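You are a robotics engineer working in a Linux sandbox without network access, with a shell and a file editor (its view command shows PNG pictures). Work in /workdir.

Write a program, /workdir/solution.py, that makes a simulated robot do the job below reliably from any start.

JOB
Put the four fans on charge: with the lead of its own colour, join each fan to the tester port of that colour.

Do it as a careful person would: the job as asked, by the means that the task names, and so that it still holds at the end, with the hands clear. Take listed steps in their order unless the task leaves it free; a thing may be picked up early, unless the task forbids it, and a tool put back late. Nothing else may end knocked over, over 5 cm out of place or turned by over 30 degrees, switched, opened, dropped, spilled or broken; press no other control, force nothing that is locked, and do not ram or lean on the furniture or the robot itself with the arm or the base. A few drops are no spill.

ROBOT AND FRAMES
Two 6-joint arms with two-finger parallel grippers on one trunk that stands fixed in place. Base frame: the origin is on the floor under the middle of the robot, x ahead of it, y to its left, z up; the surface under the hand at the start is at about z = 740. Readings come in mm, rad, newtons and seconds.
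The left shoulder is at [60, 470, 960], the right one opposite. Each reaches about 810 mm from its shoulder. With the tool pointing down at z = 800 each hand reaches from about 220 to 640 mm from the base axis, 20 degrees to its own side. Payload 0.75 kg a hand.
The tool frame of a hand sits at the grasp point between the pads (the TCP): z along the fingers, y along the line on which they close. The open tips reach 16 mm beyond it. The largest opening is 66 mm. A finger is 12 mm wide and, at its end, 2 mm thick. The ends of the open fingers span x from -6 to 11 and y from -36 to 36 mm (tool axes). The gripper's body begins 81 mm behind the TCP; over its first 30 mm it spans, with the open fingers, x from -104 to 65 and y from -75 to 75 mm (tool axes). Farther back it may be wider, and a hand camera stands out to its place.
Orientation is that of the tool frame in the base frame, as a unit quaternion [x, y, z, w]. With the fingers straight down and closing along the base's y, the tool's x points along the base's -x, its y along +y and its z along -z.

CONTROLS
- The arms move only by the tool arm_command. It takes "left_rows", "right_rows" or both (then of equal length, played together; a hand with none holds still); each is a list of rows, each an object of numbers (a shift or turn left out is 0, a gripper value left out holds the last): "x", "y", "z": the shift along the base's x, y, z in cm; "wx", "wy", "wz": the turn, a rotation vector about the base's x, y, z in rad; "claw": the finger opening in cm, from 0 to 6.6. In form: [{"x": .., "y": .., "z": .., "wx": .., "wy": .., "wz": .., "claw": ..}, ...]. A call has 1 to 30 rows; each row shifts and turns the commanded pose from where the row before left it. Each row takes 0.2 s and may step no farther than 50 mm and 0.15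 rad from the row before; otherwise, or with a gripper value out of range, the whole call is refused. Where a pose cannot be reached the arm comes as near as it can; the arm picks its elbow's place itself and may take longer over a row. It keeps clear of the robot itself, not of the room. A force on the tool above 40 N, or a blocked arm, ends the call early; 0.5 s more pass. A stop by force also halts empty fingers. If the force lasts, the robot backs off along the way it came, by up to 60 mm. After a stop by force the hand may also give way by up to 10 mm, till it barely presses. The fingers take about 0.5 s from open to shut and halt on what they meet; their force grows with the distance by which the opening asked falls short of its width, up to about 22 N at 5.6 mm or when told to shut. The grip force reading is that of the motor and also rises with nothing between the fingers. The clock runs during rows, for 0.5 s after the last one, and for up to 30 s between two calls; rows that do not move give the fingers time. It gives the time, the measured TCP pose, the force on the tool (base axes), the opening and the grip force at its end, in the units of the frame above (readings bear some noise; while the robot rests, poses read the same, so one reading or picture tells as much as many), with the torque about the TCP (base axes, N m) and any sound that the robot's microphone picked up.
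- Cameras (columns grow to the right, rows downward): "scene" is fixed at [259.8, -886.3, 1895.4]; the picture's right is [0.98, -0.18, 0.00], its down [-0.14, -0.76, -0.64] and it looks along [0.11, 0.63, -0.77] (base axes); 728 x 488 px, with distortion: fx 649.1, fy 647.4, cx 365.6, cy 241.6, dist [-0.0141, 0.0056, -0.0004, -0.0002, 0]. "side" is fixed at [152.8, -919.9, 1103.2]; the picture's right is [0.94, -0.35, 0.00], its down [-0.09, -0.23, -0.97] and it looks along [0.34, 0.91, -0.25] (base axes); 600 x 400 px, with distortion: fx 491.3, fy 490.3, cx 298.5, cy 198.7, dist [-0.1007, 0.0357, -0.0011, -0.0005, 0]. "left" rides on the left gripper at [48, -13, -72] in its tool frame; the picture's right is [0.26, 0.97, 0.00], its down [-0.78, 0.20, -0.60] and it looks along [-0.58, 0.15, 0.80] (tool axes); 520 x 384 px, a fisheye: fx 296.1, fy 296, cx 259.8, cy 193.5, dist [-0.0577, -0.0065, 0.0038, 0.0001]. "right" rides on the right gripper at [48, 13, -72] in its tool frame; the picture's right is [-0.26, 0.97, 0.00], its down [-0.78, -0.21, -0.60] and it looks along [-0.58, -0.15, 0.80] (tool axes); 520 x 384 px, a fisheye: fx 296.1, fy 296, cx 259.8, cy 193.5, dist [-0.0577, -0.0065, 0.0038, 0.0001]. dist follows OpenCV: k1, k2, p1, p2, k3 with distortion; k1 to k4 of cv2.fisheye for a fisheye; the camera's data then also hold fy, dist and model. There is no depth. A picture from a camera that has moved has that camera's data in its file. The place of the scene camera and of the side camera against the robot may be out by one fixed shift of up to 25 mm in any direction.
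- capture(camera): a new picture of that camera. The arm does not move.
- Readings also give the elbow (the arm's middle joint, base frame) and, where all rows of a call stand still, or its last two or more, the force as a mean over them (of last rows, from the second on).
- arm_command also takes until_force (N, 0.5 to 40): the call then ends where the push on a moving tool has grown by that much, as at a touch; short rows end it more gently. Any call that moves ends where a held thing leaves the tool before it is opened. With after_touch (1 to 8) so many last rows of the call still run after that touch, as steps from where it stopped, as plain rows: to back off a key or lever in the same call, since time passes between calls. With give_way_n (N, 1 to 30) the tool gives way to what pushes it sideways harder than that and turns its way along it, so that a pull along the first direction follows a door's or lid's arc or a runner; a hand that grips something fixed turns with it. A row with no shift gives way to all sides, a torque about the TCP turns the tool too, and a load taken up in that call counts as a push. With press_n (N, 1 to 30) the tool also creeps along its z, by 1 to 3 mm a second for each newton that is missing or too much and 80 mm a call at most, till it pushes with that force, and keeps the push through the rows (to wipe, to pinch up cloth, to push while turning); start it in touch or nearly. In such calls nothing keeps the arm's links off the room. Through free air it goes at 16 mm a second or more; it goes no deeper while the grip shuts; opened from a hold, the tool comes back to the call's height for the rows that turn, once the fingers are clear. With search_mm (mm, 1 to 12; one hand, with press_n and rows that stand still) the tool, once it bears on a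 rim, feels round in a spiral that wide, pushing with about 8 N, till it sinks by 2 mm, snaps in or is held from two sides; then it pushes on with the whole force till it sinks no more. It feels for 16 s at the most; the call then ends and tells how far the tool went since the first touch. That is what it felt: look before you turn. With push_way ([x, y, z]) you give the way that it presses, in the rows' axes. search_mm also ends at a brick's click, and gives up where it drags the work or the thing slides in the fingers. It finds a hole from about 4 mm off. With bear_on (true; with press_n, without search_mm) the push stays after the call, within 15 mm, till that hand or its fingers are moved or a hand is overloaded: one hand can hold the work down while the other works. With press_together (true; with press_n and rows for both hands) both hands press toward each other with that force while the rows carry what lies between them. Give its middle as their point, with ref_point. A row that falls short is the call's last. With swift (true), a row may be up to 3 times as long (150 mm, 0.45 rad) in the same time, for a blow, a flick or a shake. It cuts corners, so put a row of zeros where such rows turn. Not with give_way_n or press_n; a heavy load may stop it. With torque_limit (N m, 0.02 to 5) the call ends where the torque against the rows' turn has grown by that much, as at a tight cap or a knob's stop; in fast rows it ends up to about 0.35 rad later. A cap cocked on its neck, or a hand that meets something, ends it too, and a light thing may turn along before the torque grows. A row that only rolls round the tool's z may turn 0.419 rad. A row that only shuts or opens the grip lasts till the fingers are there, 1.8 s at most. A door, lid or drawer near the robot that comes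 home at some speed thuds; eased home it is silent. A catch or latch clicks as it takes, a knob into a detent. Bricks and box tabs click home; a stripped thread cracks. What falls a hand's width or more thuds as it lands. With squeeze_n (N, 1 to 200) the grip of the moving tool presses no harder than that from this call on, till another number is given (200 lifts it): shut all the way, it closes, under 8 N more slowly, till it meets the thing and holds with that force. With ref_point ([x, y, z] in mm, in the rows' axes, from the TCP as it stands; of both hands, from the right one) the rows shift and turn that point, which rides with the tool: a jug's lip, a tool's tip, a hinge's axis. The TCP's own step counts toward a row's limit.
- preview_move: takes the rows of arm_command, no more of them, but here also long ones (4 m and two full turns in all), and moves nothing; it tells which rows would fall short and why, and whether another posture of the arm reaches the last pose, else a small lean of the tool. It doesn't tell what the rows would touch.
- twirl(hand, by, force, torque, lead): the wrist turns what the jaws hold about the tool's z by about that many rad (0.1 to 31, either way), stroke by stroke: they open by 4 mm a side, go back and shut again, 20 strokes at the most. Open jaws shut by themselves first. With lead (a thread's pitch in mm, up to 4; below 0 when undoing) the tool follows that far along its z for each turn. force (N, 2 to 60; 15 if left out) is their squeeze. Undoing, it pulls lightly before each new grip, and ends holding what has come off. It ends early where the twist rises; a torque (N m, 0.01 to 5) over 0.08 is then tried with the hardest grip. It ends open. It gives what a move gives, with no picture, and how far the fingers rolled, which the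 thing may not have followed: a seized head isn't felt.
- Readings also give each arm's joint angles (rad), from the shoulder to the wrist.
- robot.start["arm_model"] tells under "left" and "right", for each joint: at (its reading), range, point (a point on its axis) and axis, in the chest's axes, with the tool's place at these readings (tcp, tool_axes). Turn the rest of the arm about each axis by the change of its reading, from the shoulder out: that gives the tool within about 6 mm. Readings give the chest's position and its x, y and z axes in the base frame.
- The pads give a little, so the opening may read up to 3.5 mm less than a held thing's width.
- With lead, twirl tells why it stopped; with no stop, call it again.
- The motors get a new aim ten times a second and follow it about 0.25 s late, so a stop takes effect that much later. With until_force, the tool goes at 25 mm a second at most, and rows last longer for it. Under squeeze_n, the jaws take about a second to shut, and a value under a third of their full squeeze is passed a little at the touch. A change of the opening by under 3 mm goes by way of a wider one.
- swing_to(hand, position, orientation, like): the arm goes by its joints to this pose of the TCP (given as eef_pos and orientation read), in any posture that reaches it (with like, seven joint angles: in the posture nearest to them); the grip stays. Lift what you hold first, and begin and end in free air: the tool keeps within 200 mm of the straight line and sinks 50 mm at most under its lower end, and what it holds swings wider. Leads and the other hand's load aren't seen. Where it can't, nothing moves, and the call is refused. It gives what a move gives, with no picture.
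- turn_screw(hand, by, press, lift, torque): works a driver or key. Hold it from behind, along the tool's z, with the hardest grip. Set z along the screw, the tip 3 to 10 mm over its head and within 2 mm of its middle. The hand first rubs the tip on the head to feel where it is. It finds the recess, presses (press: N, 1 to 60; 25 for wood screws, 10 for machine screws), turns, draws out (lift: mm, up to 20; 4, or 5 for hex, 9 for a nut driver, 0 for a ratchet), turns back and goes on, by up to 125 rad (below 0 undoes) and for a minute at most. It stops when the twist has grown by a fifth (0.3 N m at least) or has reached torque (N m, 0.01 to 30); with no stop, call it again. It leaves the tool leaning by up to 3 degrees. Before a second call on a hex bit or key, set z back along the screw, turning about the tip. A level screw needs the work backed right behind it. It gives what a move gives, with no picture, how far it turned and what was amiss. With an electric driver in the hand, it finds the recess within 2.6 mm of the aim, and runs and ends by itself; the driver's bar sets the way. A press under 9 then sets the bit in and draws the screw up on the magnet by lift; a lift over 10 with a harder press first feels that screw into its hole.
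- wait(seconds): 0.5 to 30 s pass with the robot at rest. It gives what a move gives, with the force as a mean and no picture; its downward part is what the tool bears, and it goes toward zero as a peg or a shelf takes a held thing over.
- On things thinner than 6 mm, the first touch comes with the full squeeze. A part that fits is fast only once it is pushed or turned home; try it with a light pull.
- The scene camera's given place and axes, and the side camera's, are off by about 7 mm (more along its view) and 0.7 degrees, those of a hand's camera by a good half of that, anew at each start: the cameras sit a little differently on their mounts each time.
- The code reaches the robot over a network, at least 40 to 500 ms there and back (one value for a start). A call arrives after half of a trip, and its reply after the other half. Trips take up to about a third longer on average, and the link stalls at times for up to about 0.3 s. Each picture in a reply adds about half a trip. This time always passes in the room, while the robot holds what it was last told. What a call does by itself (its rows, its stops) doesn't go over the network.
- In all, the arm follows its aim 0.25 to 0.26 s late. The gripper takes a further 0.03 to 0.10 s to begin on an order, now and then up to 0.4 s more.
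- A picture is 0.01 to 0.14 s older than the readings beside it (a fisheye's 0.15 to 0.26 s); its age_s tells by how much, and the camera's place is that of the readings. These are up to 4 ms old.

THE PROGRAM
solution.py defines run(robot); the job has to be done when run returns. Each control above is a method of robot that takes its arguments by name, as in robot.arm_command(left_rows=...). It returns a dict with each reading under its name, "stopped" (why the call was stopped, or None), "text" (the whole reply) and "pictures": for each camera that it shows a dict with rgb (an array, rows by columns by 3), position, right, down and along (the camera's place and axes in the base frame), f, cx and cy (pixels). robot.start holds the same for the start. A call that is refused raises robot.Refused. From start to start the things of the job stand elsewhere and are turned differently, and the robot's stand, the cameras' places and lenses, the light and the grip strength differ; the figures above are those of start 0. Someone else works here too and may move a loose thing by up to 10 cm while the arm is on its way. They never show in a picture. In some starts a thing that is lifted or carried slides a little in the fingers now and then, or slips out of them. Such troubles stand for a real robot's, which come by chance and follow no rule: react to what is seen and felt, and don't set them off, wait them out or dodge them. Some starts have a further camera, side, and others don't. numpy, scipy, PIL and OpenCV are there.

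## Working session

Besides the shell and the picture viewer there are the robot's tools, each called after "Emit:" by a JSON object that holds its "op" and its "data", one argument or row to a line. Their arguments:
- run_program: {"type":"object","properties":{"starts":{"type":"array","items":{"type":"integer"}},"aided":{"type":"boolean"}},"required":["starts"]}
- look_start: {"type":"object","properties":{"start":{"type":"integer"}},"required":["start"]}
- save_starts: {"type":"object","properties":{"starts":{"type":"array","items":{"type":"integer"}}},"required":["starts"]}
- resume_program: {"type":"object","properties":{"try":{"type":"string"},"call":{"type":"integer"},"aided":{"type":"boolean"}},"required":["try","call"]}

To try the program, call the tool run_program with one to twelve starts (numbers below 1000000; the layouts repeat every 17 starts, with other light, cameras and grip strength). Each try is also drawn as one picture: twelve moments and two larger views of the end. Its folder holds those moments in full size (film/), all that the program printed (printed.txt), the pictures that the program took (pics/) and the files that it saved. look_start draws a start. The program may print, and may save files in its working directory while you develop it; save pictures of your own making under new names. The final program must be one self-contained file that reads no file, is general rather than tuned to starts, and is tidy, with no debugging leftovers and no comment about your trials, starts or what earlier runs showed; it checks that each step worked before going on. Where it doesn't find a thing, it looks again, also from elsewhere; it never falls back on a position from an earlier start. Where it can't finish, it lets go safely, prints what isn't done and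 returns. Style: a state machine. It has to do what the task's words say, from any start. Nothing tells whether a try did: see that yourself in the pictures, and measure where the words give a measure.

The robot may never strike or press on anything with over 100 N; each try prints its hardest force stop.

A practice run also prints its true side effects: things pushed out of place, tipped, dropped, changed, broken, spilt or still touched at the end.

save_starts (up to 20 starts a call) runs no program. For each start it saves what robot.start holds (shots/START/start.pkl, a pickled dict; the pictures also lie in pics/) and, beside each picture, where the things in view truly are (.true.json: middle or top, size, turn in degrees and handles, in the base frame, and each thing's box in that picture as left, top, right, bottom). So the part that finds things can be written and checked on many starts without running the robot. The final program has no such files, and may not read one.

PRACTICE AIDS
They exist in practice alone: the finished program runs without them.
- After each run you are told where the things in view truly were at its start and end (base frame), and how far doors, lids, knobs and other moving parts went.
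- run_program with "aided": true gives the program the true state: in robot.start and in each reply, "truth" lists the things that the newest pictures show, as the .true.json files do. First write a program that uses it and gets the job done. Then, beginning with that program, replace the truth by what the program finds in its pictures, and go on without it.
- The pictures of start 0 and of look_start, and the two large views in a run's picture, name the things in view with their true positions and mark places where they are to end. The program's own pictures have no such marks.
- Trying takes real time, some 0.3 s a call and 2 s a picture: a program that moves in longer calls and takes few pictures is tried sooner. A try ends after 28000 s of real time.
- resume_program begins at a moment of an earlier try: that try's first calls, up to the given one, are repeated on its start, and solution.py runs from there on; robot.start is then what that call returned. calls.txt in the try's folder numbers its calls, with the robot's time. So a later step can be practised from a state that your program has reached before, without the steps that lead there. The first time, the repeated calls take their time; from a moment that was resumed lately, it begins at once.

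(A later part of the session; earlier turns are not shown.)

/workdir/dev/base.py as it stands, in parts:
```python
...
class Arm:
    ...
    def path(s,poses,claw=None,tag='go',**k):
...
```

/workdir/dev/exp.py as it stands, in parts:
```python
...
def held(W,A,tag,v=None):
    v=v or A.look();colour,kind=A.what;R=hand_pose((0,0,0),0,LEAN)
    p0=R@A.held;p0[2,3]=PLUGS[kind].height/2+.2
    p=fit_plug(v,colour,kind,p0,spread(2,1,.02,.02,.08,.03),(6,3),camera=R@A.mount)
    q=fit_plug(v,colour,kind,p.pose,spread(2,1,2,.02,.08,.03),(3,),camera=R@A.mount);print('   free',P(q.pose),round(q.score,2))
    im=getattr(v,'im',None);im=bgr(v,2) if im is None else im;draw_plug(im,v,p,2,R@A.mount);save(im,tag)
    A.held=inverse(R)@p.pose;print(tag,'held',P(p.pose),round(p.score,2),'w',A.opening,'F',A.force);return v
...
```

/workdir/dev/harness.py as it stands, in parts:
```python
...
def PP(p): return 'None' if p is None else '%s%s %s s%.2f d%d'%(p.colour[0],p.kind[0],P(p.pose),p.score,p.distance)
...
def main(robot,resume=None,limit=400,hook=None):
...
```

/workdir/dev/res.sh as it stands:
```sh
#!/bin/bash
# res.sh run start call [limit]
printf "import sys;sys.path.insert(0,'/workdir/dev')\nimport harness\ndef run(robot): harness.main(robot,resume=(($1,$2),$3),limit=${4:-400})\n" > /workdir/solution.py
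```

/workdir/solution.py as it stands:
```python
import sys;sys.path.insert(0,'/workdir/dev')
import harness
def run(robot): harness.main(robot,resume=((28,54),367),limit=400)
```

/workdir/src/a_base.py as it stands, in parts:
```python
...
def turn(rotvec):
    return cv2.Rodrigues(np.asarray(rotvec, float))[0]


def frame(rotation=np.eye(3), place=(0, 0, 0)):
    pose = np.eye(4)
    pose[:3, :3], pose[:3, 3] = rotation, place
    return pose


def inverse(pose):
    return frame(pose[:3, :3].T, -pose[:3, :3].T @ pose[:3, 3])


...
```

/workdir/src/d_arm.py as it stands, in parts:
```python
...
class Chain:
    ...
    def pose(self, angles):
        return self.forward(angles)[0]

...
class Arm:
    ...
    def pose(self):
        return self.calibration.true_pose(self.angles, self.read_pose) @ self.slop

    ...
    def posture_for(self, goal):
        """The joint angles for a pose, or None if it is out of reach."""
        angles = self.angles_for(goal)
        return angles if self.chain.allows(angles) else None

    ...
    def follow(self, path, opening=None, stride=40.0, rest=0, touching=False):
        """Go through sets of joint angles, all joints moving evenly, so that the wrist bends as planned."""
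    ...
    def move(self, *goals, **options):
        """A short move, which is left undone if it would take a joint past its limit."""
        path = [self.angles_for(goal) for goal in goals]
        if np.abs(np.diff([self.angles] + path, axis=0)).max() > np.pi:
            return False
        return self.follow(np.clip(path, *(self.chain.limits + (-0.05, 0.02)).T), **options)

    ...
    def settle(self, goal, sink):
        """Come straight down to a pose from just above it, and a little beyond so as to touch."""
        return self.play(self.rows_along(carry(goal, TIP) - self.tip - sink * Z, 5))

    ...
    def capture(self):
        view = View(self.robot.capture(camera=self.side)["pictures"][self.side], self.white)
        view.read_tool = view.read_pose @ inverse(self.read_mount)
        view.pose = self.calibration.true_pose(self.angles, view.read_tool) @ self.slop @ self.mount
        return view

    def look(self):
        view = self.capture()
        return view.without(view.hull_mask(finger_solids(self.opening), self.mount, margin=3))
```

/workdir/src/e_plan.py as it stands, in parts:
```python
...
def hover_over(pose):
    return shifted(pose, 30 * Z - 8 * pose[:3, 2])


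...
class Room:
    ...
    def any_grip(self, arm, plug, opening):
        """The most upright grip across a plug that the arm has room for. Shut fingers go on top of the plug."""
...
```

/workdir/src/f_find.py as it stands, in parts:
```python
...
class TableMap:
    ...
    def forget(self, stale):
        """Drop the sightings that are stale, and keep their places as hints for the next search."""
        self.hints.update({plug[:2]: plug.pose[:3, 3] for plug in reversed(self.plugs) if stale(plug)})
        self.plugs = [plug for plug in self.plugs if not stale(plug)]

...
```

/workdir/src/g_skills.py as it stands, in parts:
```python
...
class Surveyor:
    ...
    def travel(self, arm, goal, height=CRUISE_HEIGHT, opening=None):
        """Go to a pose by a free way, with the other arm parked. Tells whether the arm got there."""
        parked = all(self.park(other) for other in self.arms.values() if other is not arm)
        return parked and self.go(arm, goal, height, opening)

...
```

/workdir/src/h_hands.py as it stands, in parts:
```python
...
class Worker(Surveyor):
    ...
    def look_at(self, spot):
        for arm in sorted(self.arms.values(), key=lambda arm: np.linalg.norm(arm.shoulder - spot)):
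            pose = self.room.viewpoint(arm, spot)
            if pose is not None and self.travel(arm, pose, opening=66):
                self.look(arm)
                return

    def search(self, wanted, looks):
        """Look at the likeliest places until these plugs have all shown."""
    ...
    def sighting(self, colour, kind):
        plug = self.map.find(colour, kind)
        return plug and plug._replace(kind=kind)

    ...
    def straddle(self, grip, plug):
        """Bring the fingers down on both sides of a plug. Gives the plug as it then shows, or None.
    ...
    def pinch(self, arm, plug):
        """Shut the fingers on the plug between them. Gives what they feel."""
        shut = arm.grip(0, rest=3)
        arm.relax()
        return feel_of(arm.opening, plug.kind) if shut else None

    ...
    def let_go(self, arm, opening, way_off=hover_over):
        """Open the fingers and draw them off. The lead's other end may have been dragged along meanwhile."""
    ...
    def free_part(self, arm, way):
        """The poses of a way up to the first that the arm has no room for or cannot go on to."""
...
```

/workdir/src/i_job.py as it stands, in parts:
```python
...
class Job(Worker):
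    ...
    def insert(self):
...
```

```bash
cd /workdir; bash dev/brief.sh 037; bash dev/res.sh 28 54 367
```

```text
#### 037_start51
A382[gn -56,475,6 y101 p0 r92]. pick384[-56,474,8 y100 p4 r92 s0.92 del l] !389:STOP gFAIL8.2 restart393 g15.2 !400:pop unplug draw_out NOTRACK IN.
427 gn(0.0) A427[gn -42,418,11 y132 p4 r71]. pick429[-40,416,9 y133 p7 r91 s0.92 del l] g7.6 A448[gn -40,416,8 y133 p3 r90]. pick450[-43,415,9 y133 p-1 r91 s0.92 rel l] g7.5 relocate462 handy[-105,450 y90] wring.
472 gn(0.7) A472[gn -102,447,6 y107 p1 r94]. pick474[-102,445,8 y108 p4 r92 s0.92 del l] !479:STOP gFAIL24.5.
485 gn(1.7) A485[gn -104,447,7 y108 p2 r92]. pick487[-103,445,8 y108 p4 r90 s0.92 del l] g7.3 A496[gn -103,444,7 y108 p2 r91]. pick498[-102,445,10 y107 p1 r92 s0.92 rel l] g7.4 relocate510 handy[-155,400 y90] wring.
520 gn(2.4) A520[gn -152,401,7 y103 p2 r97]. pick522[-151,398,9 y104 p7 r94 s0.92 del l] g7.6 A531[gn -150,399,8 y104 p5 r96]. pick533[-152,401,9 y103 p0 r91 s0.92 rel l] g7.3 relocate545 handy[-155,475 y90] wring.
555 gn(3.1) A555[gn -150,455,6 y130 p4 r92]. pick557[-149,454,8 y131 p6 r90 s0.92 del l] g7.4 A566[gn -149,454,8 y131 p3 r91]. pick568[-150,454,10 y130 p2 r91 s0.92 rel l] g7.2 relocate580 handy[-155,375 y90] wring.
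590 gn(3.8) A590[gn -147,376,7 y94 p3 r104].. pick595[-147,375,13 y92 p29 r95 s0.58 del l] blind g7.3 A604[gn -147,375,13 y92 p29 r95]. pick611[-145,373,8 y93 p2 r-81 s0.89 rel l] g7.5 relocate618 handy[-155,450 y90] wring.
628 gn(4.5) A628[gn -154,446,7 y108 p2 r95]. pick630[-154,444,8 y108 p4 r93 s0.92 del l] !635:STOP gFAIL8.9.
641 gn(5.5) A641[gn -156,446,7 y108 p4 r91]. pick643[-156,445,8 y110 p2 r91 s0.80 del l] g7.5 A657[gn -155,443,7 y110 p2 r91]. pick659[-156,444,9 y110 p0 r92 s0.92 rel l] g7.4 relocate671 handy[-155,375 y90] wring.
681 gn(6.2) A681[gn -148,376,7 y92 p4 r107]. pick683[-148,374,8 y93 p3 r-74 s0.92 del l] g7.4 A692[gn -148,374,8 y93 p1 r-72]. pick694[-146,370,18 y91 p23 r-87 s0.80 rel l] blind g7.6 relocate701 handy[-155,300 y90] wringFAIL.
709 gn(6.9) A709[gn -155,317,7 y91 p3 r96]. pick711[-155,314,8 y92 p4 r94 s0.92 del l] g7.5 A720[gn -155,315,8 y92 p3 r95]. pick722[-154,316,9 y91 p-2 r94 s0.92 rel l] g7.5 relocate734 handy[-130,375 y90] wring.
744 gn(7.6) A744[gn -123,376,7 y92 p3 r98]. pick746[-123,372,10 y92 p8 r94 s0.92 del l] g7.3 A755[gn -122,373,8 y92 p6 r97]. pick757[-124,376,8 y91 p-5 r93 s0.92 rel l] g7.6 relocate769 handy[-130,450 y90] wring restart777 g15.3 !784:pop unplug draw_out IN.
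804 gn(0.0) A804[gn -68,443,6 y98 p4 r90]. pick806[-68,442,8 y99 p3 r90 s0.92 del l] g7.7 A815[gn -67,441,8 y100 p2 r90]. pick817[-66,443,9 y99 p0 r91 s0.92 rel l] g7.4 relocate824 handy[-130,475 y90] wring.
834 gn(0.7) A834[gn -128,448,7 y125 p2 r92]. pick836[-127,446,8 y126 p6 r91 s0.92 del l] g7.5 A845[gn -127,446,8 y126 p4 r90]. pick847[-130,445,9 y125 p2 r92 s0.92 rel l] g7.3 relocate864 handy[-130,375 y90] wring.
874 gn(1.4) A874[gn -124,377,7 y91 p1 r97]. pick877[-124,374,11 y91 p18 r89 s0.89 del l] g7.6 A886[gn -123,375,10 y93 p17 r93]. pick888[-124,376,8 y91 p0 r92 s0.92 rel l] g7.4 relocate900 handy[-130,450 y90] wring.
910 gn(2.1) A910[gn -127,444,6 y106 p4 r92]. pick912[-127,442,7 y106 p5 r90 s0.92 del l] g7.6 A921[gn -126,442,7 y106 p2 r91]. pick923[-128,442,10 y106 p3 r92 s0.92 rel l] g7.4 relocate935 handy[-155,375 y90] wring.
945 gn(2.8) A945[gn -153,377,7 y92 p2 r100]. pick947[-153,373,12 y92 p16 r93 s0.86 del l] g7.5 A961[gn -152,375,10 y94 p14 r98]. pick963[-153,375,8 y94 p2 r93 s0.88 rel l] g7.5 relocate980 handy[-155,450 y90] wring.
990 gn(3.5) A990[gn -156,443,6 y111 p5 r91]. pick992[-155,441,8 y112 p4 r90 s0.92 del l] g7.2 A1006[gn -154,441,7 y112 p2 r90]. pick1008[-155,442,9 y112 p2 r92 s0.92 rel l] g7.5 relocate1020 handy[-130,375 y90] wring.
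1030 gn(4.2) A1030[gn -123,378,7 y90 p3 r98]. pick1032[-122,374,12 y90 p14 r91 s0.89 del l] g7.3 A1046[gn -122,376,10 y92 p13 r98]. pick1048[-122,377,9 y92 p0 r92 s0.92 rel l] g7.3 relocate1060 handy[-130,450 y90] wring.
1070 gn(4.9) A1070[gn -129,446,7 y106 p3 r92]. pick1072[-129,444,8 y106 p6 r90 s0.92 del l] g7.3 A1081[gn -128,443,8 y107 p4 r92]. pick1083[-127,445,9 y106 p0 r90 s0.92 rel l] g7.7 relocate1095 handy[-130,375 y90] wring.
1105 gn(5.6) A1105[gn -127,377,7 y88 p2 r100]. pick1107[-127,375,11 y88 p16 r94 s0.86 del l] g7.8 A1121[gn -127,375,10 y89 p13 r95]. pick1123[-127,377,8 y90 p-2 r91 s0.92 rel l] g7.2 relocate1140 handy[-130,450 y90] wring.
1150 gn(6.3) A1150[gn -127,446,7 y106 p2 r92]. pick1152[-127,444,7 y106 p4 r90 s0.92 del l] g7.3 A1161[gn -126,443,8 y106 p2 r91]. pick1163[-127,445,9 y106 p2 r92 s0.92 rel l] g7.3 relocate1175 handy[-130,375 y90] wring.
1185 gn(7.0) A1185[gn -127,379,7 y90 p4 r99]. pick1188[-126,378,11 y89 p22 r86 s0.86 del l] g7.3 A1207[gn -126,378,10 y93 p19 r95]. pick1209[-127,377,8 y92 p0 r92 s0.92 rel l] g7.6 relocate1216 handy[-130,450 y90] wring.
1226 gn(7.7) A1226[gn -128,445,6 y106 p2 r92]. pick1228[-128,443,8 y106 p3 r90 s0.92 del l] !1233:STOP gFAIL7.4.
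1239 gn(8.7) A1239[gn -129,444,6 y105 p2 r92]. pick1241[-129,443,8 y106 p4 r91 s0.92 del l] g7.3 A1255[gn -128,442,8 y106 p2 r91]. pick1257[-129,444,9 y106 p-1 r91 s0.92 rel l] g7.6 relocate1274 handy[-155,375 y90] wring.
1284 gn(9.4) A1284[gn -152,377,7 y93 p2 r100]. pick1287[-151,377,11 y92 p26 r87 s0.81 del l] g7.5 A1296[gn -151,376,12 y94 p26 r89]. pick1298[-153,377,8 y93 p-2 r92 s0.92 rel l] g7.3 relocate1310 handy[-155,450 y90] wring.
1320 gn(10.1) A1320[gn -151,443,7 y110 p4 r91]. pick1322[-151,441,8 y110 p3 r89 s0.92 del l] g7.2 A1331[gn -150,441,7 y111 p2 r90]. pick1333[-151,441,9 y110 p0 r91 s0.92 rel l] g7.5 relocate1345 handy[-130,375 y90] wring.
1355 gn(10.8) A1355[gn -125,379,7 y91 p2 r99]. pick1358[-125,376,12 y90 p20 r90 s0.86 del l] g7.6 A1367[gn -124,376,11 y92 p18 r92]. pick1374[-125,378,6 y90 p0 r92 s0.83 rel l] g7.6 relocate1381 handy[-130,450 y90] wring.
1391 gn(11.5) A1391[gn -126,446,6 y105 p0 r92]. pick1393[-126,444,8 y105 p5 r90 s0.92 del l] g7.5 A1402[gn -125,444,7 y105 p3 r91]. pick1404[-125,445,9 y105 p0 r92 s0.88 rel l] g7.7 relocate1421 handy[-130,375 y90] wring inspect1429 shows:pwT shows:gwT shows:ywT shows:bwT finish1434
Not done: the narrow plug of the green lead is not in its socket.
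END seated 7 calls 1435 t 2634.1 {('green', 'narrow'): 12.199999999999998}
```

Emit:
{"op": "resume_program", "data": {
  "try": "028_start54",
  "call": 367
}}

```text
start 54: the program ran to its end; ended at 754 s after 61 calls; force stops 0; side effects: none; picture: runs/038_start54/film.png
truly, at the start (base frame, mm): purple lead middle [402.0, 535.0, 742.0]; purple wide plug middle [516.0, 491.0, 744.0], turned -122.0 degrees; purple narrow plug middle [489.0, 451.0, 744.0], turned -122.0 degrees; green lead middle [565.0, 321.0, 743.0]; green wide plug middle [631.0, 259.0, 744.0], turned -114.0 degrees; green narrow plug middle [611.0, 216.0, 744.0], turned -114.0 degrees; yellow lead middle [382.0, -181.0, 742.0]; yellow wide plug middle [502.0, -198.0, 744.0], turned -103.0 degrees; yellow narrow plug middle [493.0, -212.0, 744.0], turned -102.0 degrees; blue lead middle [454.0, -292.0, 742.0]; blue wide plug middle [564.0, -344.0, 744.0], turned -125.0 degrees; blue narrow plug middle [535.0, -381.0, 744.0], turned -128.0 degrees; hand fan middle [555.0, 209.0, 898.0], turned -90.0 degrees; hand fan middle [555.0, -109.0, 898.0], turned -90.0 degrees; hand fan middle [555.0, -3.0, 898.0], turned -90.0 degrees; hand fan middle [555.0, 103.0, 898.0], turned -90.0 degrees
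truly, at the end (base frame, mm): purple lead middle [384.0, 185.0, 806.0]; purple wide plug middle [447.0, 92.0, 771.0], turned -90.0 degrees; purple narrow plug middle [511.0, 209.0, 870.0], turned 90.0 degrees; green lead middle [385.0, 128.0, 802.0]; green wide plug middle [446.0, 175.0, 771.0], turned 91.0 degrees; green narrow plug middle [511.0, 103.0, 870.0], turned 90.0 degrees; yellow lead middle [385.0, -14.0, 807.0]; yellow wide plug middle [447.0, -75.0, 771.0], turned -90.0 degrees; yellow narrow plug middle [510.0, -10.0, 871.0], turned -69.0 degrees; blue lead middle [385.0, -79.0, 787.0]; blue wide plug middle [447.0, 8.0, 771.0], turned -90.0 degrees; blue narrow plug middle [512.0, -109.0, 871.0], turned -90.0 degrees; hand fan middle [555.0, 209.0, 898.0], turned -90.0 degrees; hand fan middle [555.0, -109.0, 898.0], turned -90.0 degrees; hand fan middle [555.0, 103.0, 898.0], turned -90.0 degrees
seated 8 t=754 sb=7.5
```

```bash
cd /workdir; bash dev/brief.sh 038
```

```text
#### 038_start54
A367[gn -172,301,5 y74]. pick370[-171,300,6 y74 p1 r43 s0.89 del l] g12.1@38 BADHOLD389[3,-1 p-2] relocate389 handy[-105,275 y68].
397 gn(4.5) A397[gn -106,275,5 y64]. pick399[-105,277,5 y62 s0.92 del l] g11.7 IN inspect422 shows:gwT shows:pwT shows:ywT shows:bwT finish427
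END seated 8 calls 428 t 753.6 {('green', 'wide'): 0.5, ('yellow', 'wide'): 2.0, ('yellow', 'narrow'): 0.5, ('green', 'narrow'): 4.5}
```

```bash
cd /workdir; cat > dev/x_top3.py <<'E'
from harness import *
import harness
def make(treats):
    def hook(job,state):
        arm=job.arms['left'];key=('green','narrow');spot=job.plug.pose[:3,3]
        for t in treats+[None]:
            STATE[0]='exp'
            job.map.forget(lambda p:p.colour=='green');job.look_at(spot*(1,1,0));plug=job.sighting(*key)
            if not plug: job.search([key],8);plug=job.sighting(*key)
            if not plug: print('lost');break
            grip=job.room.any_grip(arm,plug,33)
            job.travel(arm,hover_over(grip.pose),opening=33);job.look(arm);plug=job.sighting(*key) or plug
            grip=job.room.any_grip(arm,plug,33)
            p2=job.straddle(grip,plug) or plug
            job.pinch(arm,p2);w=arm.opening;print('RESULT width',w,PP(plug),PP(p2))
            if w<5: arm.grip(33);arm.move(hover_over(arm.pose));continue
            if t is None or w>9: job.let_go(arm,30);break
            job.lift(arm,p2)
            x,y,yaw,roll,lift,spins,yaws=t
            print('TREAT',t)
            hand=inverse(arm.held.pose);spot=np.array([x,y,0.])
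            def at(r,h,d=0):return frame(turn((yaw+d)*Z)@turn(r*X),spot+h*Z)@hand
            r0=np.sign(roll)*.7
            way=[at(r,25+(lift-25)*s) for s,r in zip(np.linspace(0,1,5),np.linspace(r0,roll,5))]
            way=job.free_part(arm,way);print('WAY',len(way),[arm.posture_for(p) for p in way[-1:]])
            job.travel(arm,way[0],30);arm.move(*way[1:],stride=20)
            q=arm.posture_for(way[-1])
            if spins: arm.follow([np.clip(q+np.r_[0,0,0,0,0,a],*arm.chain.limits.T) for a in spins+[0]])
            if yaws:
                P_=[]
                for a,b in zip([0]+yaws,yaws+[0]):P_+=[at(roll,lift,d) for d in np.linspace(a,b,5)[1:]]
                P_=[p for p in P_ if arm.posture_for(p) is not None];print('YAWS',len(P_),4*len(yaws)+4);arm.move(*P_)
            job.robot.capture(camera='scene')
            arm.move(*way[-2::-1],stride=20);arm.settle(at(r0,13),0)
            job.let_go(arm,36)
        return None
    return hook
E
cat > dev/x3.sh <<'E'
printf "import sys;sys.path.insert(0,'/workdir/dev')\nimport harness,x_top3\ndef run(robot): harness.main(robot,resume=((28,51),382),hook=x_top3.make($1))\n" > /workdir/solution.py
E
bash dev/x3.sh "[(-60,400,0.7,-1.5,110,[1.4,-1.4,1.4,-1.4,1.2,-1.0,0.7,-0.4],[])]*2"
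```

```text
(no output)
```

Emit:
{"op": "resume_program", "data": {
  "try": "028_start51",
  "call": 382
}}

```text
start 51: the program ran to its end; ended at 864 s after 39 calls; force stops 0; side effects: none; picture: runs/039_start51/film.png
truly, at the start (base frame, mm): purple lead middle [317.0, 387.0, 742.0]; purple wide plug middle [434.0, 418.0, 744.0], turned -86.0 degrees; purple narrow plug middle [436.0, 370.0, 744.0], turned -86.0 degrees; green lead middle [428.0, 239.0, 742.0]; green wide plug middle [514.0, 325.0, 744.0], turned -56.0 degrees; green narrow plug middle [540.0, 285.0, 744.0], turned -56.0 degrees; yellow lead middle [291.0, -244.0, 742.0]; yellow wide plug middle [370.0, -151.0, 744.0], turned -52.0 degrees; yellow narrow plug middle [399.0, -190.0, 744.0], turned -52.0 degrees; blue lead middle [512.0, -359.0, 742.0]; blue wide plug middle [629.0, -393.0, 744.0], turned -118.0 degrees; blue narrow plug middle [606.0, -435.0, 744.0], turned -118.0 degrees; hand fan middle [555.0, -159.0, 898.0], turned -90.0 degrees; hand fan middle [555.0, 159.0, 898.0], turned -90.0 degrees; hand fan middle [555.0, -53.0, 898.0], turned -90.0 degrees; hand fan middle [555.0, 53.0, 898.0], turned -90.0 degrees
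truly, at the end (base frame, mm): purple lead middle [407.0, 135.0, 791.0]; purple wide plug middle [447.0, 42.0, 771.0], turned -91.0 degrees; purple narrow plug middle [510.0, 157.0, 871.0], turned -83.0 degrees; green lead middle [387.0, 263.0, 759.0]; green wide plug middle [446.0, 126.0, 771.0], turned -94.0 degrees; green narrow plug middle [409.0, 419.0, 749.0], turned -44.0 degrees; yellow lead middle [395.0, -70.0, 785.0]; yellow wide plug middle [447.0, -125.0, 771.0], turned -91.0 degrees; yellow narrow plug middle [511.0, -53.0, 871.0], turned -91.0 degrees; blue lead middle [386.0, -136.0, 789.0]; blue wide plug middle [448.0, -42.0, 771.0], turned -90.0 degrees; blue narrow plug middle [511.0, -159.0, 872.0], turned -91.0 degrees; hand fan middle [555.0, 159.0, 898.0], turned -90.0 degrees; hand fan middle [555.0, -159.0, 898.0], turned -90.0 degrees; hand fan middle [555.0, 53.0, 898.0], turned -90.0 degrees
seated 7 t=864 sb=7.0
```

```bash
cd /workdir; grep "RESULT\|TREAT\|WAY\|YAWS\|!call\|Error" runs/039_start51/out.txt | cut -c1-200; bash dev/x3.sh "[(-60,400,0.5,-1.2,90,[],[-0.9,0.5,-0.9,0.5,-0.9,0.5])]*2"
```

```text
RESULT width 7.5 gn [-55.6 472.7   8.4] ypr[100.    4.6  90.7] s0.92 d123 gn [-55.4 473.1   7.9] ypr[100.2   3.9  91. ] s0.97 d93
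TREAT (-60, 400, 0.7, -1.5, 110, [1.4, -1.4, 1.4, -1.4, 1.2, -1.0, 0.7, -0.4], [])
WAY 4 [array([-0.25,  0.56,  2.69,  2.26,  1.36, -1.67])]
RESULT width 11.9 gn [-50.6 422.8   4.9] ypr[46.8 14.9  0.4] s0.92 d129 gn [-50.2 423.3   5.5] ypr[47.2 16.   1.8] s0.76 d93
```

Emit:
{"op": "resume_program", "data": {
  "try": "028_start51",
  "call": 382
}}

```text
start 51: the program ran to its end; ended at 917 s after 61 calls; force stops 1, the hardest at 40 N; side effects: none; picture: runs/040_start51/film.png
truly, at the start (base frame, mm): purple lead middle [317.0, 387.0, 742.0]; purple wide plug middle [434.0, 418.0, 744.0], turned -86.0 degrees; purple narrow plug middle [436.0, 370.0, 744.0], turned -86.0 degrees; green lead middle [428.0, 239.0, 742.0]; green wide plug middle [514.0, 325.0, 744.0], turned -56.0 degrees; green narrow plug middle [540.0, 285.0, 744.0], turned -56.0 degrees; yellow lead middle [291.0, -244.0, 742.0]; yellow wide plug middle [370.0, -151.0, 744.0], turned -52.0 degrees; yellow narrow plug middle [399.0, -190.0, 744.0], turned -52.0 degrees; blue lead middle [512.0, -359.0, 742.0]; blue wide plug middle [629.0, -393.0, 744.0], turned -118.0 degrees; blue narrow plug middle [606.0, -435.0, 744.0], turned -118.0 degrees; hand fan middle [555.0, -159.0, 898.0], turned -90.0 degrees; hand fan middle [555.0, 159.0, 898.0], turned -90.0 degrees; hand fan middle [555.0, -53.0, 898.0], turned -90.0 degrees; hand fan middle [555.0, 53.0, 898.0], turned -90.0 degrees
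truly, at the end (base frame, mm): purple lead middle [406.0, 135.0, 791.0]; purple wide plug middle [447.0, 42.0, 771.0], turned -90.0 degrees; purple narrow plug middle [510.0, 157.0, 871.0], turned -83.0 degrees; green lead middle [337.0, 236.0, 750.0]; green wide plug middle [446.0, 126.0, 771.0], turned -93.0 degrees; green narrow plug middle [412.0, 383.0, 749.0], turned 177.0 degrees; yellow lead middle [395.0, -70.0, 785.0]; yellow wide plug middle [447.0, -125.0, 771.0], turned -91.0 degrees; yellow narrow plug middle [511.0, -53.0, 871.0], turned -91.0 degrees; blue lead middle [386.0, -136.0, 789.0]; blue wide plug middle [448.0, -42.0, 771.0], turned -90.0 degrees; blue narrow plug middle [511.0, -159.0, 872.0], turned -91.0 degrees; hand fan middle [555.0, 159.0, 898.0], turned -90.0 degrees; hand fan middle [555.0, 53.0, 898.0], turned -90.0 degrees; hand fan middle [555.0, -159.0, 898.0], turned -90.0 degrees
seated 7 t=917 sb=7.0
```

```bash
cd /workdir; grep "RESULT\|TREAT\|WAY\|YAWS\|!call\|Error" runs/040_start51/out.txt | cut -c1-200
```

```text
RESULT width 7.6 gn [-55.6 473.    8. ] ypr[100.    4.4  90.8] s0.92 d123 gn [-55.3 472.9   7.8] ypr[100.3   4.3  91.4] s1.00 d93
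TREAT (-60, 400, 0.5, -1.2, 90, [], [-0.9, 0.5, -0.9, 0.5, -0.9, 0.5])
WAY 5 [array([-0.33,  0.45,  2.6 ,  1.95,  1.16, -1.53])]
YAWS 23 28
RESULT width 7.3 gn [-53.6 394.1   8.5] ypr[ 67.8   5.5 -67.3] s0.92 d123 gn [-53.1 394.8   8.5] ypr[ 68.5   6.6 -66.2] s0.88 d92
TREAT (-60, 400, 0.5, -1.2, 90, [], [-0.9, 0.5, -0.9, 0.5, -0.9, 0.5])
WAY 5 [array([-0.31,  0.45,  2.62,  2.02,  1.17, -1.57])]
YAWS 23 28
   !call 439 stopped stopped in row 1 (left hand): the force on the tool passed its limit at 40 N (the readings are from after the stop); the commanded pose is now the measured one heard None 
RESULT width 8.6 gn [-61.4 391.2   8.4] ypr[ 69.3   8.1 -65.6] s0.92 d124 gn [-61.1 391.4   8.6] ypr[ 69.8   8.5 -64.8] s0.79 d91
```

```bash
cd /workdir && wc -l src/*.py && cat dev/stub.py && cat dev/harness.py && cat dev/res.sh && cat dev/brief.sh && cat dev/x_top3.py
```

```text
  128 src/a_base.py
  182 src/b_view.py
  197 src/c_models.py
  308 src/d_arm.py
  175 src/e_plan.py
  276 src/f_find.py
  134 src/g_skills.py
  336 src/h_hands.py
  246 src/i_job.py
 1982 total
import sys;sys.path.insert(0,'/workdir/dev')
import harness
def run(robot): harness.main(robot)
"""dev runner: logs states, calls and pictures; pickles the job at every state."""
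import sys;sys.path.insert(0,'/workdir/dev')
import lib
from lib import *
import os,time,traceback,copy
def P(p):
    e=Rotation.from_matrix(p[:3,:3]).as_euler('ZYX',degrees=True);return '%s ypr%s'%(p[:3,3].round(1),e.round(1))
def PP(p): return 'None' if p is None else '%s%s %s s%.2f d%d'%(p.colour[0],p.kind[0],P(p.pose),p.score,p.distance)
class Link:
    def __init__(s,robot,n0=0): s.r=robot;s.start=robot.start;s.Refused=robot.Refused;s.n=n0;s.last=robot.start;s.pic=None
    def __getattr__(s,n):
        if n.startswith('__'): raise AttributeError(n)
        def f(**k):
            r=getattr(s.r,n)(**k);s.n+=1
            if 'clock' in r:s.last=r
            if n=='capture':s.pic=r
            if r.get('stopped') or r.get('heard') or 'out of reach' in r.get('text',''):
                print('   !call',s.n,'stopped',r.get('stopped'),'heard',r.get('heard'),'reach' if 'out of reach' in r['text'] else '')
            return r
        return f
VIEWS=[];STATE=['']
def flush():
    os.makedirs('dbg',exist_ok=True);os.makedirs('views',exist_ok=True)
    while VIEWS:
        v=VIEWS.pop(0);im=bgr(v,2)
        if hasattr(v,'edges'):overlay(v,v.edges,v.pose,v.fit,2,im)
        if hasattr(v,'fan'):overlay(v,v.fan[0],v.fan[2],v.fan[1],2,im)
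        if v.tag=='pick' and v.last:v.plug=v.last[0]
        del v.last
        for p in getattr(v,'found',[])+([v.plug] if hasattr(v,'plug') else []):draw_plug(im,v,p,2)
        if hasattr(v,'held'):draw_plug(im,v,v.held,2,v.mount)
        cv2.imwrite('dbg/%04d_%s.jpg'%(v.n,v.tag),im,[1,85])
        pickle.dump({k:x for k,x in v.__dict__.items() if k not in('image','hsv','usable','edges','fan')}|{'usable':np.packbits(v.usable)},open('views/%04d_%s.pkl'%(v.n,v.tag),'wb'))
def wrap_(cls,name,after=None,before=None):
    f=getattr(cls,name)
    def g(*a,**k):
        if before:before(*a,**k)
        r=f(*a,**k)
        if after:after(r,*a,**k)
        return r
    g.__name__=name;setattr(cls,name,g)
def instrument():
    def looked(v,arm):
        flush();v.n=arm.robot.n;v.tag=STATE[0];v.mount=arm.mount;v.side=arm.side;v.pic=arm.robot.pic['pictures'][arm.side];v.white=arm.white;v.held0=arm.held;v.opening=arm.opening;v.truth=arm.robot.pic.get('truth');v.found=[];v.last=[];VIEWS.append(v)
    wrap_(Arm,'look',looked)
    f=lib.find_plugs
    def fp(view,*a,**k):
        r=f(view,*a,**k);view.__dict__.setdefault('found',[]).extend(r);return r
    lib.find_plugs=fp
    L={}
    def hook(name,after):
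        f=getattr(lib,name)
        def g(*a,**k):
            r=f(*a,**k);after(r,*a,**k);return r
        setattr(lib,name,g)
    hook('fit_edges',lambda r,v,e,pc,*a:L.update(edges=e,fit=r,pc=pc))
    hook('fit_plug',lambda r,v,*a:v.last.__setitem__(slice(None),[r]))
    hook('fit_held_plug',lambda r,v,*a:setattr(v,'held',r))
    hook('shows_plug',lambda r,v,p:(r is not True or STATE[0]!='inspect') and print('  shows',v.n,p[:2],r))
    wrap_(Surveyor,'track',lambda r,s,arm,v,*a:v.__dict__.update(edges=L['edges'],fit=L['fit']))
    wrap_(Surveyor,'fan_shift',lambda r,s,arm,v,c:setattr(v,'fan',(L['edges'],L['fit'],L['pc'](L['fit'].step))))
    wrap_(TableMap,'note',lambda r,m,v,*a:print('  look',v.n,'eye',v.pose[:3,3].round(),' | '.join('%s%s %d,%d,%d s%.2f%s'%(p.colour[0],p.kind[0],*p.pose[:2,3],np.degrees(yaw_of(p.pose)),p.score,' p%d r%d'%tuple(np.degrees(tilt_of(p)))*int(np.abs(tilt_of(p)).max()>.2)+' TOP'*bool(level_of(p))) for p in getattr(v,'found',[]))))
    wrap_(Worker,'look_at',before=lambda s,spot:print('  look_at',spot[:2]))
    wrap_(Surveyor,'go',lambda r,s,arm,goal,*a:(not r or gap_between(goal,arm.pose)>8) and print('  go',arm.side,r,'goal',carry(goal,TIP).round(),'miss',step_to(goal,arm.pose)[:3].round(),'q',arm.angles))
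    wrap_(Surveyor,'track',lambda r,s,arm,v,*a:(not r or STATE[0]!='prepare') and print('  track',v.n,r,v.fit.matched.sum(),v.fit.seen.sum(),v.fit.step[:3]))
    wrap_(Surveyor,'fan_shift',lambda r,s,arm,v,c:print('  fan',r,v.fan[1].matched.sum(),v.fan[1].seen.sum()))
    wrap_(Worker,'straddle',lambda r,s,g,p:print('  straddle','blind' if r is p else PP(r),'tip',g.arm.tip,'rel',None if r is None else carry(inverse(footprint(r.pose)),g.arm.tip),'F',g.arm.force))
    wrap_(Worker,'pinch',lambda r,s,arm,p:print('  grasp',r is not None,'w',arm.opening,'hand roll %d'%np.degrees(np.arcsin(arm.pose[2,1]))))
    wrap_(Worker,'lift',lambda r,s,arm,p:print('  lifted w',arm.opening,P(CARRIER@arm.held.pose)))
    wrap_(Worker,'wring',lambda r,s,arm,p:print('  wring',r is not None))
    wrap_(Worker,'take_from_socket',lambda r,s,arm,p:print('  unplug',r,arm.tip))
    wrap_(Worker,'holds_well',lambda r,s,arm,v:print('  held',v.n,r,P(CARRIER@v.held.pose),'s%.2f'%v.held.score,'w',arm.opening))
    M=[None];F=open('follow.txt','w',buffering=1);Q=[0]
    def fb(arm,path,*a,**k):Q[0]=np.array(path[-2]) if len(path)>1 else arm.angles
    wrap_(Arm,'follow',lambda r,arm,path,*a,**k:r and not k.get('touching') and print(arm.sign,*np.r_[Q[0],path[-1],arm.aim,arm.angles].round(5),k.get('stride',40),k.get('rest',0),file=F),fb)
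    def ph(s,arm,mouth):M[0]=mouth
    def done(r,s,arm,mouth):M[0]=None;print('  push_home',r,'held',arm.held[:2])
    wrap_(Worker,'push_home',done,ph)
    def st(tag):return lambda r,arm,pt,*a,**k:M[0] is not None and print('   ',tag,(carry(arm.pose,pt)-M[0]).round(1),'F',arm.force,'w',arm.opening)
    wrap_(Arm,'creep',st('creep'));wrap_(Arm,'push',st('push'))
    wrap_(Worker,'handy_place',lambda r,s,a,p:print('  handy',0.0,None if r is None else P(r@a.held.pose)))
    wrap_(Worker,'draw_out',lambda r,s,a:print('  draw_out',r,a.tip))
    wrap_(Worker,'drag',lambda r,s,g,p:print('  drag',r,'from',p.pose[:2,3],'to',g.arm.tip))
def dump(job,name):
    link=job.robot;job.robot=None
    for a in job.arms.values():a.robot=None;a.reply={k:v for k,v in a.reply.items() if k!='pictures'}
    pur=job.purpose;job.purpose=pur and pur.__name__
    pickle.dump((job,name),open('ck/%04d.pkl'%link.n,'wb'))
    job.robot=link;job.purpose=pur
    for a in job.arms.values():a.robot=link
def main(robot,resume=None,limit=400,hook=None):
    out=sys.stdout;sys.stdout=open('out.txt','w',buffering=1);os.makedirs('ck',exist_ok=True);instrument();cv2.setNumThreads(1)
    if resume:
        d,n=resume;link=Link(robot,n);job,name=pickle.load(open(glob.glob('/workdir/runs/%03d_start%d'%d if isinstance(d,tuple) else '/workdir/runs/%03d_*'%d)[0]+'/ck/%04d.pkl'%n,'rb'))
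        job.__dict__.setdefault('feels',defaultdict(list));job.__dict__.setdefault('restarts',Counter())
        job.robot=link;job.purpose=job.purpose and getattr(job,job.purpose)
        for a in job.arms.values():a.robot=link
        state=getattr(job,name)
    else:
        link=Link(robot);job=Job(link);state=job.prepare
    try:
        for i in range(limit):
            if hook:state=hook(job,state)
            if not state:break
            name=STATE[0]=state.__name__;dump(job,name);t=time.process_time()
            print('== %s call %d t=%.0f'%(name,link.n,link.last['clock']),job.key,'sb %.1f'%job.setbacks[job.key],
                  ('%s %s %s c%.1f'%(PP(job.plug),job.purpose.__name__,job.grip.arm.side,job.grip.cost) if name in('pick','free') else PP(job.plug) if name=='approach' else ''))
            state=state()
            if time.process_time()-t>6:print('  cpu %.1f'%(time.process_time()-t))
    except Exception:
        traceback.print_exc(file=sys.stdout);out.write(traceback.format_exc()[-400:])
    flush();n=len(job.room.seated) if job.room else -1
    print('END seated',n,'calls',link.n,'t',link.last['clock'],dict(job.setbacks));out.write('seated %d t=%.0f sb=%.1f\n'%(n,link.last['clock'],sum(job.setbacks.values())))
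#!/bin/bash
# res.sh run start call [limit]
printf "import sys;sys.path.insert(0,'/workdir/dev')\nimport harness\ndef run(robot): harness.main(robot,resume=(($1,$2),$3),limit=${4:-400})\n" > /workdir/solution.py
#!/bin/bash
# brief.sh run-pattern : compact log
for d in /workdir/runs/$1*; do echo "#### $(basename $d)"; python3 - "$d/out.txt" ${2:-0} ${3:-99999} <<'P'
import re,sys
lo,hi=int(sys.argv[2]),int(sys.argv[3]);call=0;line=''
def num(s): return [round(float(x)) for x in re.findall(r'-?\d+\.?\d*(?:e[-+]\d+)?',s)]
def out(s):
    global line
    if lo<=call<=hi: line+=s
for l in open(sys.argv[1]):
    m=re.match(r"== (\w+) call (\d+) t=\d+ (\(.*?\)|None) sb ([\d.]+)(.*)",l)
    if m:
        st,call,key,sb,r=m.groups();call=int(call);key=''.join(w[0] for w in re.findall(r'\w+',key))
        if st=='find': out('\n%d %s(%s)'%(call,key,sb))
        elif st in('approach',):
            n=num(r);out(' A%d[%s %d,%d,%d y%d%s]'%(call,r[1:3],*n[:4],' p%d r%d'%(n[4],n[5]) if max(map(abs,n[4:6]))>12 else '') if len(n)>5 else ' A')
        elif st in('pick','free'):
            n=num(r);w=r.split();out(' %s%d[%d,%d,%d y%d%s %s %s %s]'%(st,call,*n[:4],' p%d r%d'%(n[4],n[5]) if max(map(abs,n[4:6]))>12 else '',w[-5],w[-3][:3],w[-2][0]))
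        elif st in('inspect','finish','relocate','restart'): out(' %s%d'%(st,call))
        continue
    l=l.strip()
    if l.startswith('straddle None'): out(' NOSTRADDLE')
    elif l.startswith('straddle blind'): out(' blind')
    elif l.startswith('grasp'): w=l.split();out(' g%s%s%s'%('' if w[1]=='True' else 'FAIL',w[3],'@'+w[-1] if len(w)==7 and abs(int(w[-1]))>5 else ''))
    elif l.startswith(('wring','unplug')): out(' '+l.split()[0]+('' if 'True' in l else 'FAIL'))
    elif l.startswith('held') and 'False' in l: n=num(l);out(' BADHOLD%d[%d,%d p%d]'%(n[0],n[1],n[3],n[5]))
    elif l.startswith('push_home'): out(' IN' if 'True' in l else ' MISS')
    elif l.startswith('handy'): n=num(l);out(' handy%s[%s]'%(' tilt' if not l.startswith('handy 0.0') else '','%d,%d y%d'%(n[1],n[2],n[4]) if len(n)>4 else None))
    elif l.startswith('!call'):
        if 'heard snap' not in l: out(' !%d:%s'%(num(l)[0],'STOP' if 'stopped None' not in l else 'reach' if 'reach' in l else l.split('heard ')[1].strip()))
    elif l.startswith('go') : out(' go%s%s'%('FAIL' if 'False' in l else 'miss',num(l)[:3] if 'False' in l else num(l)[3:6]))
    elif l.startswith('drag'): out(' drag%s%s'%('' if 'True' in l else 'FAIL',num(l)[2:4]))
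    elif l.startswith('draw_out'): out(' draw_out'+('' if 'True' in l else 'FAIL'))
    elif l.startswith('shows'): out(' shows:'+''.join(w[0] for w in re.findall(r"'(\w+)'",l))+l.split()[-1][0])
    elif l.startswith('track') and 'False' in l: out(' NOTRACK')
    elif l.startswith('look '): out('.')
    elif l.startswith(('END','Traceback','Not done','File')) or 'Error' in l: line+='\n'+l[:200]
print(line.strip())
P
done
from harness import *
import harness
def make(treats):
    def hook(job,state):
        arm=job.arms['left'];key=('green','narrow');spot=job.plug.pose[:3,3]
        for t in treats+[None]:
            STATE[0]='exp'
            job.map.forget(lambda p:p.colour=='green');job.look_at(spot*(1,1,0));plug=job.sighting(*key)
            if not plug: job.search([key],8);plug=job.sighting(*key)
            if not plug: print('lost');break
            grip=job.room.any_grip(arm,plug,33)
            job.travel(arm,hover_over(grip.pose),opening=33);job.look(arm);plug=job.sighting(*key) or plug
            grip=job.room.any_grip(arm,plug,33)
            p2=job.straddle(grip,plug) or plug
            job.pinch(arm,p2);w=arm.opening;print('RESULT width',w,PP(plug),PP(p2))
            if w<5: arm.grip(33);arm.move(hover_over(arm.pose));continue
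            if t is None or w>9: job.let_go(arm,30);break
            job.lift(arm,p2)
            x,y,yaw,roll,lift,spins,yaws=t
            print('TREAT',t)
            hand=inverse(arm.held.pose);spot=np.array([x,y,0.])
            def at(r,h,d=0):return frame(turn((yaw+d)*Z)@turn(r*X),spot+h*Z)@hand
            r0=np.sign(roll)*.7
            way=[at(r,25+(lift-25)*s) for s,r in zip(np.linspace(0,1,5),np.linspace(r0,roll,5))]
            way=job.free_part(arm,way);print('WAY',len(way),[arm.posture_for(p) for p in way[-1:]])
            job.travel(arm,way[0],30);arm.move(*way[1:],stride=20)
            q=arm.posture_for(way[-1])
            if spins: arm.follow([np.clip(q+np.r_[0,0,0,0,0,a],*arm.chain.limits.T) for a in spins+[0]])
            if yaws:
                P_=[]
                for a,b in zip([0]+yaws,yaws+[0]):P_+=[at(roll,lift,d) for d in np.linspace(a,b,5)[1:]]
                P_=[p for p in P_ if arm.posture_for(p) is not None];print('YAWS',len(P_),4*len(yaws)+4);arm.move(*P_)
            job.robot.capture(camera='scene')
            arm.move(*way[-2::-1],stride=20);arm.settle(at(r0,13),0)
            job.let_go(arm,36)
        return None
    return hook
```

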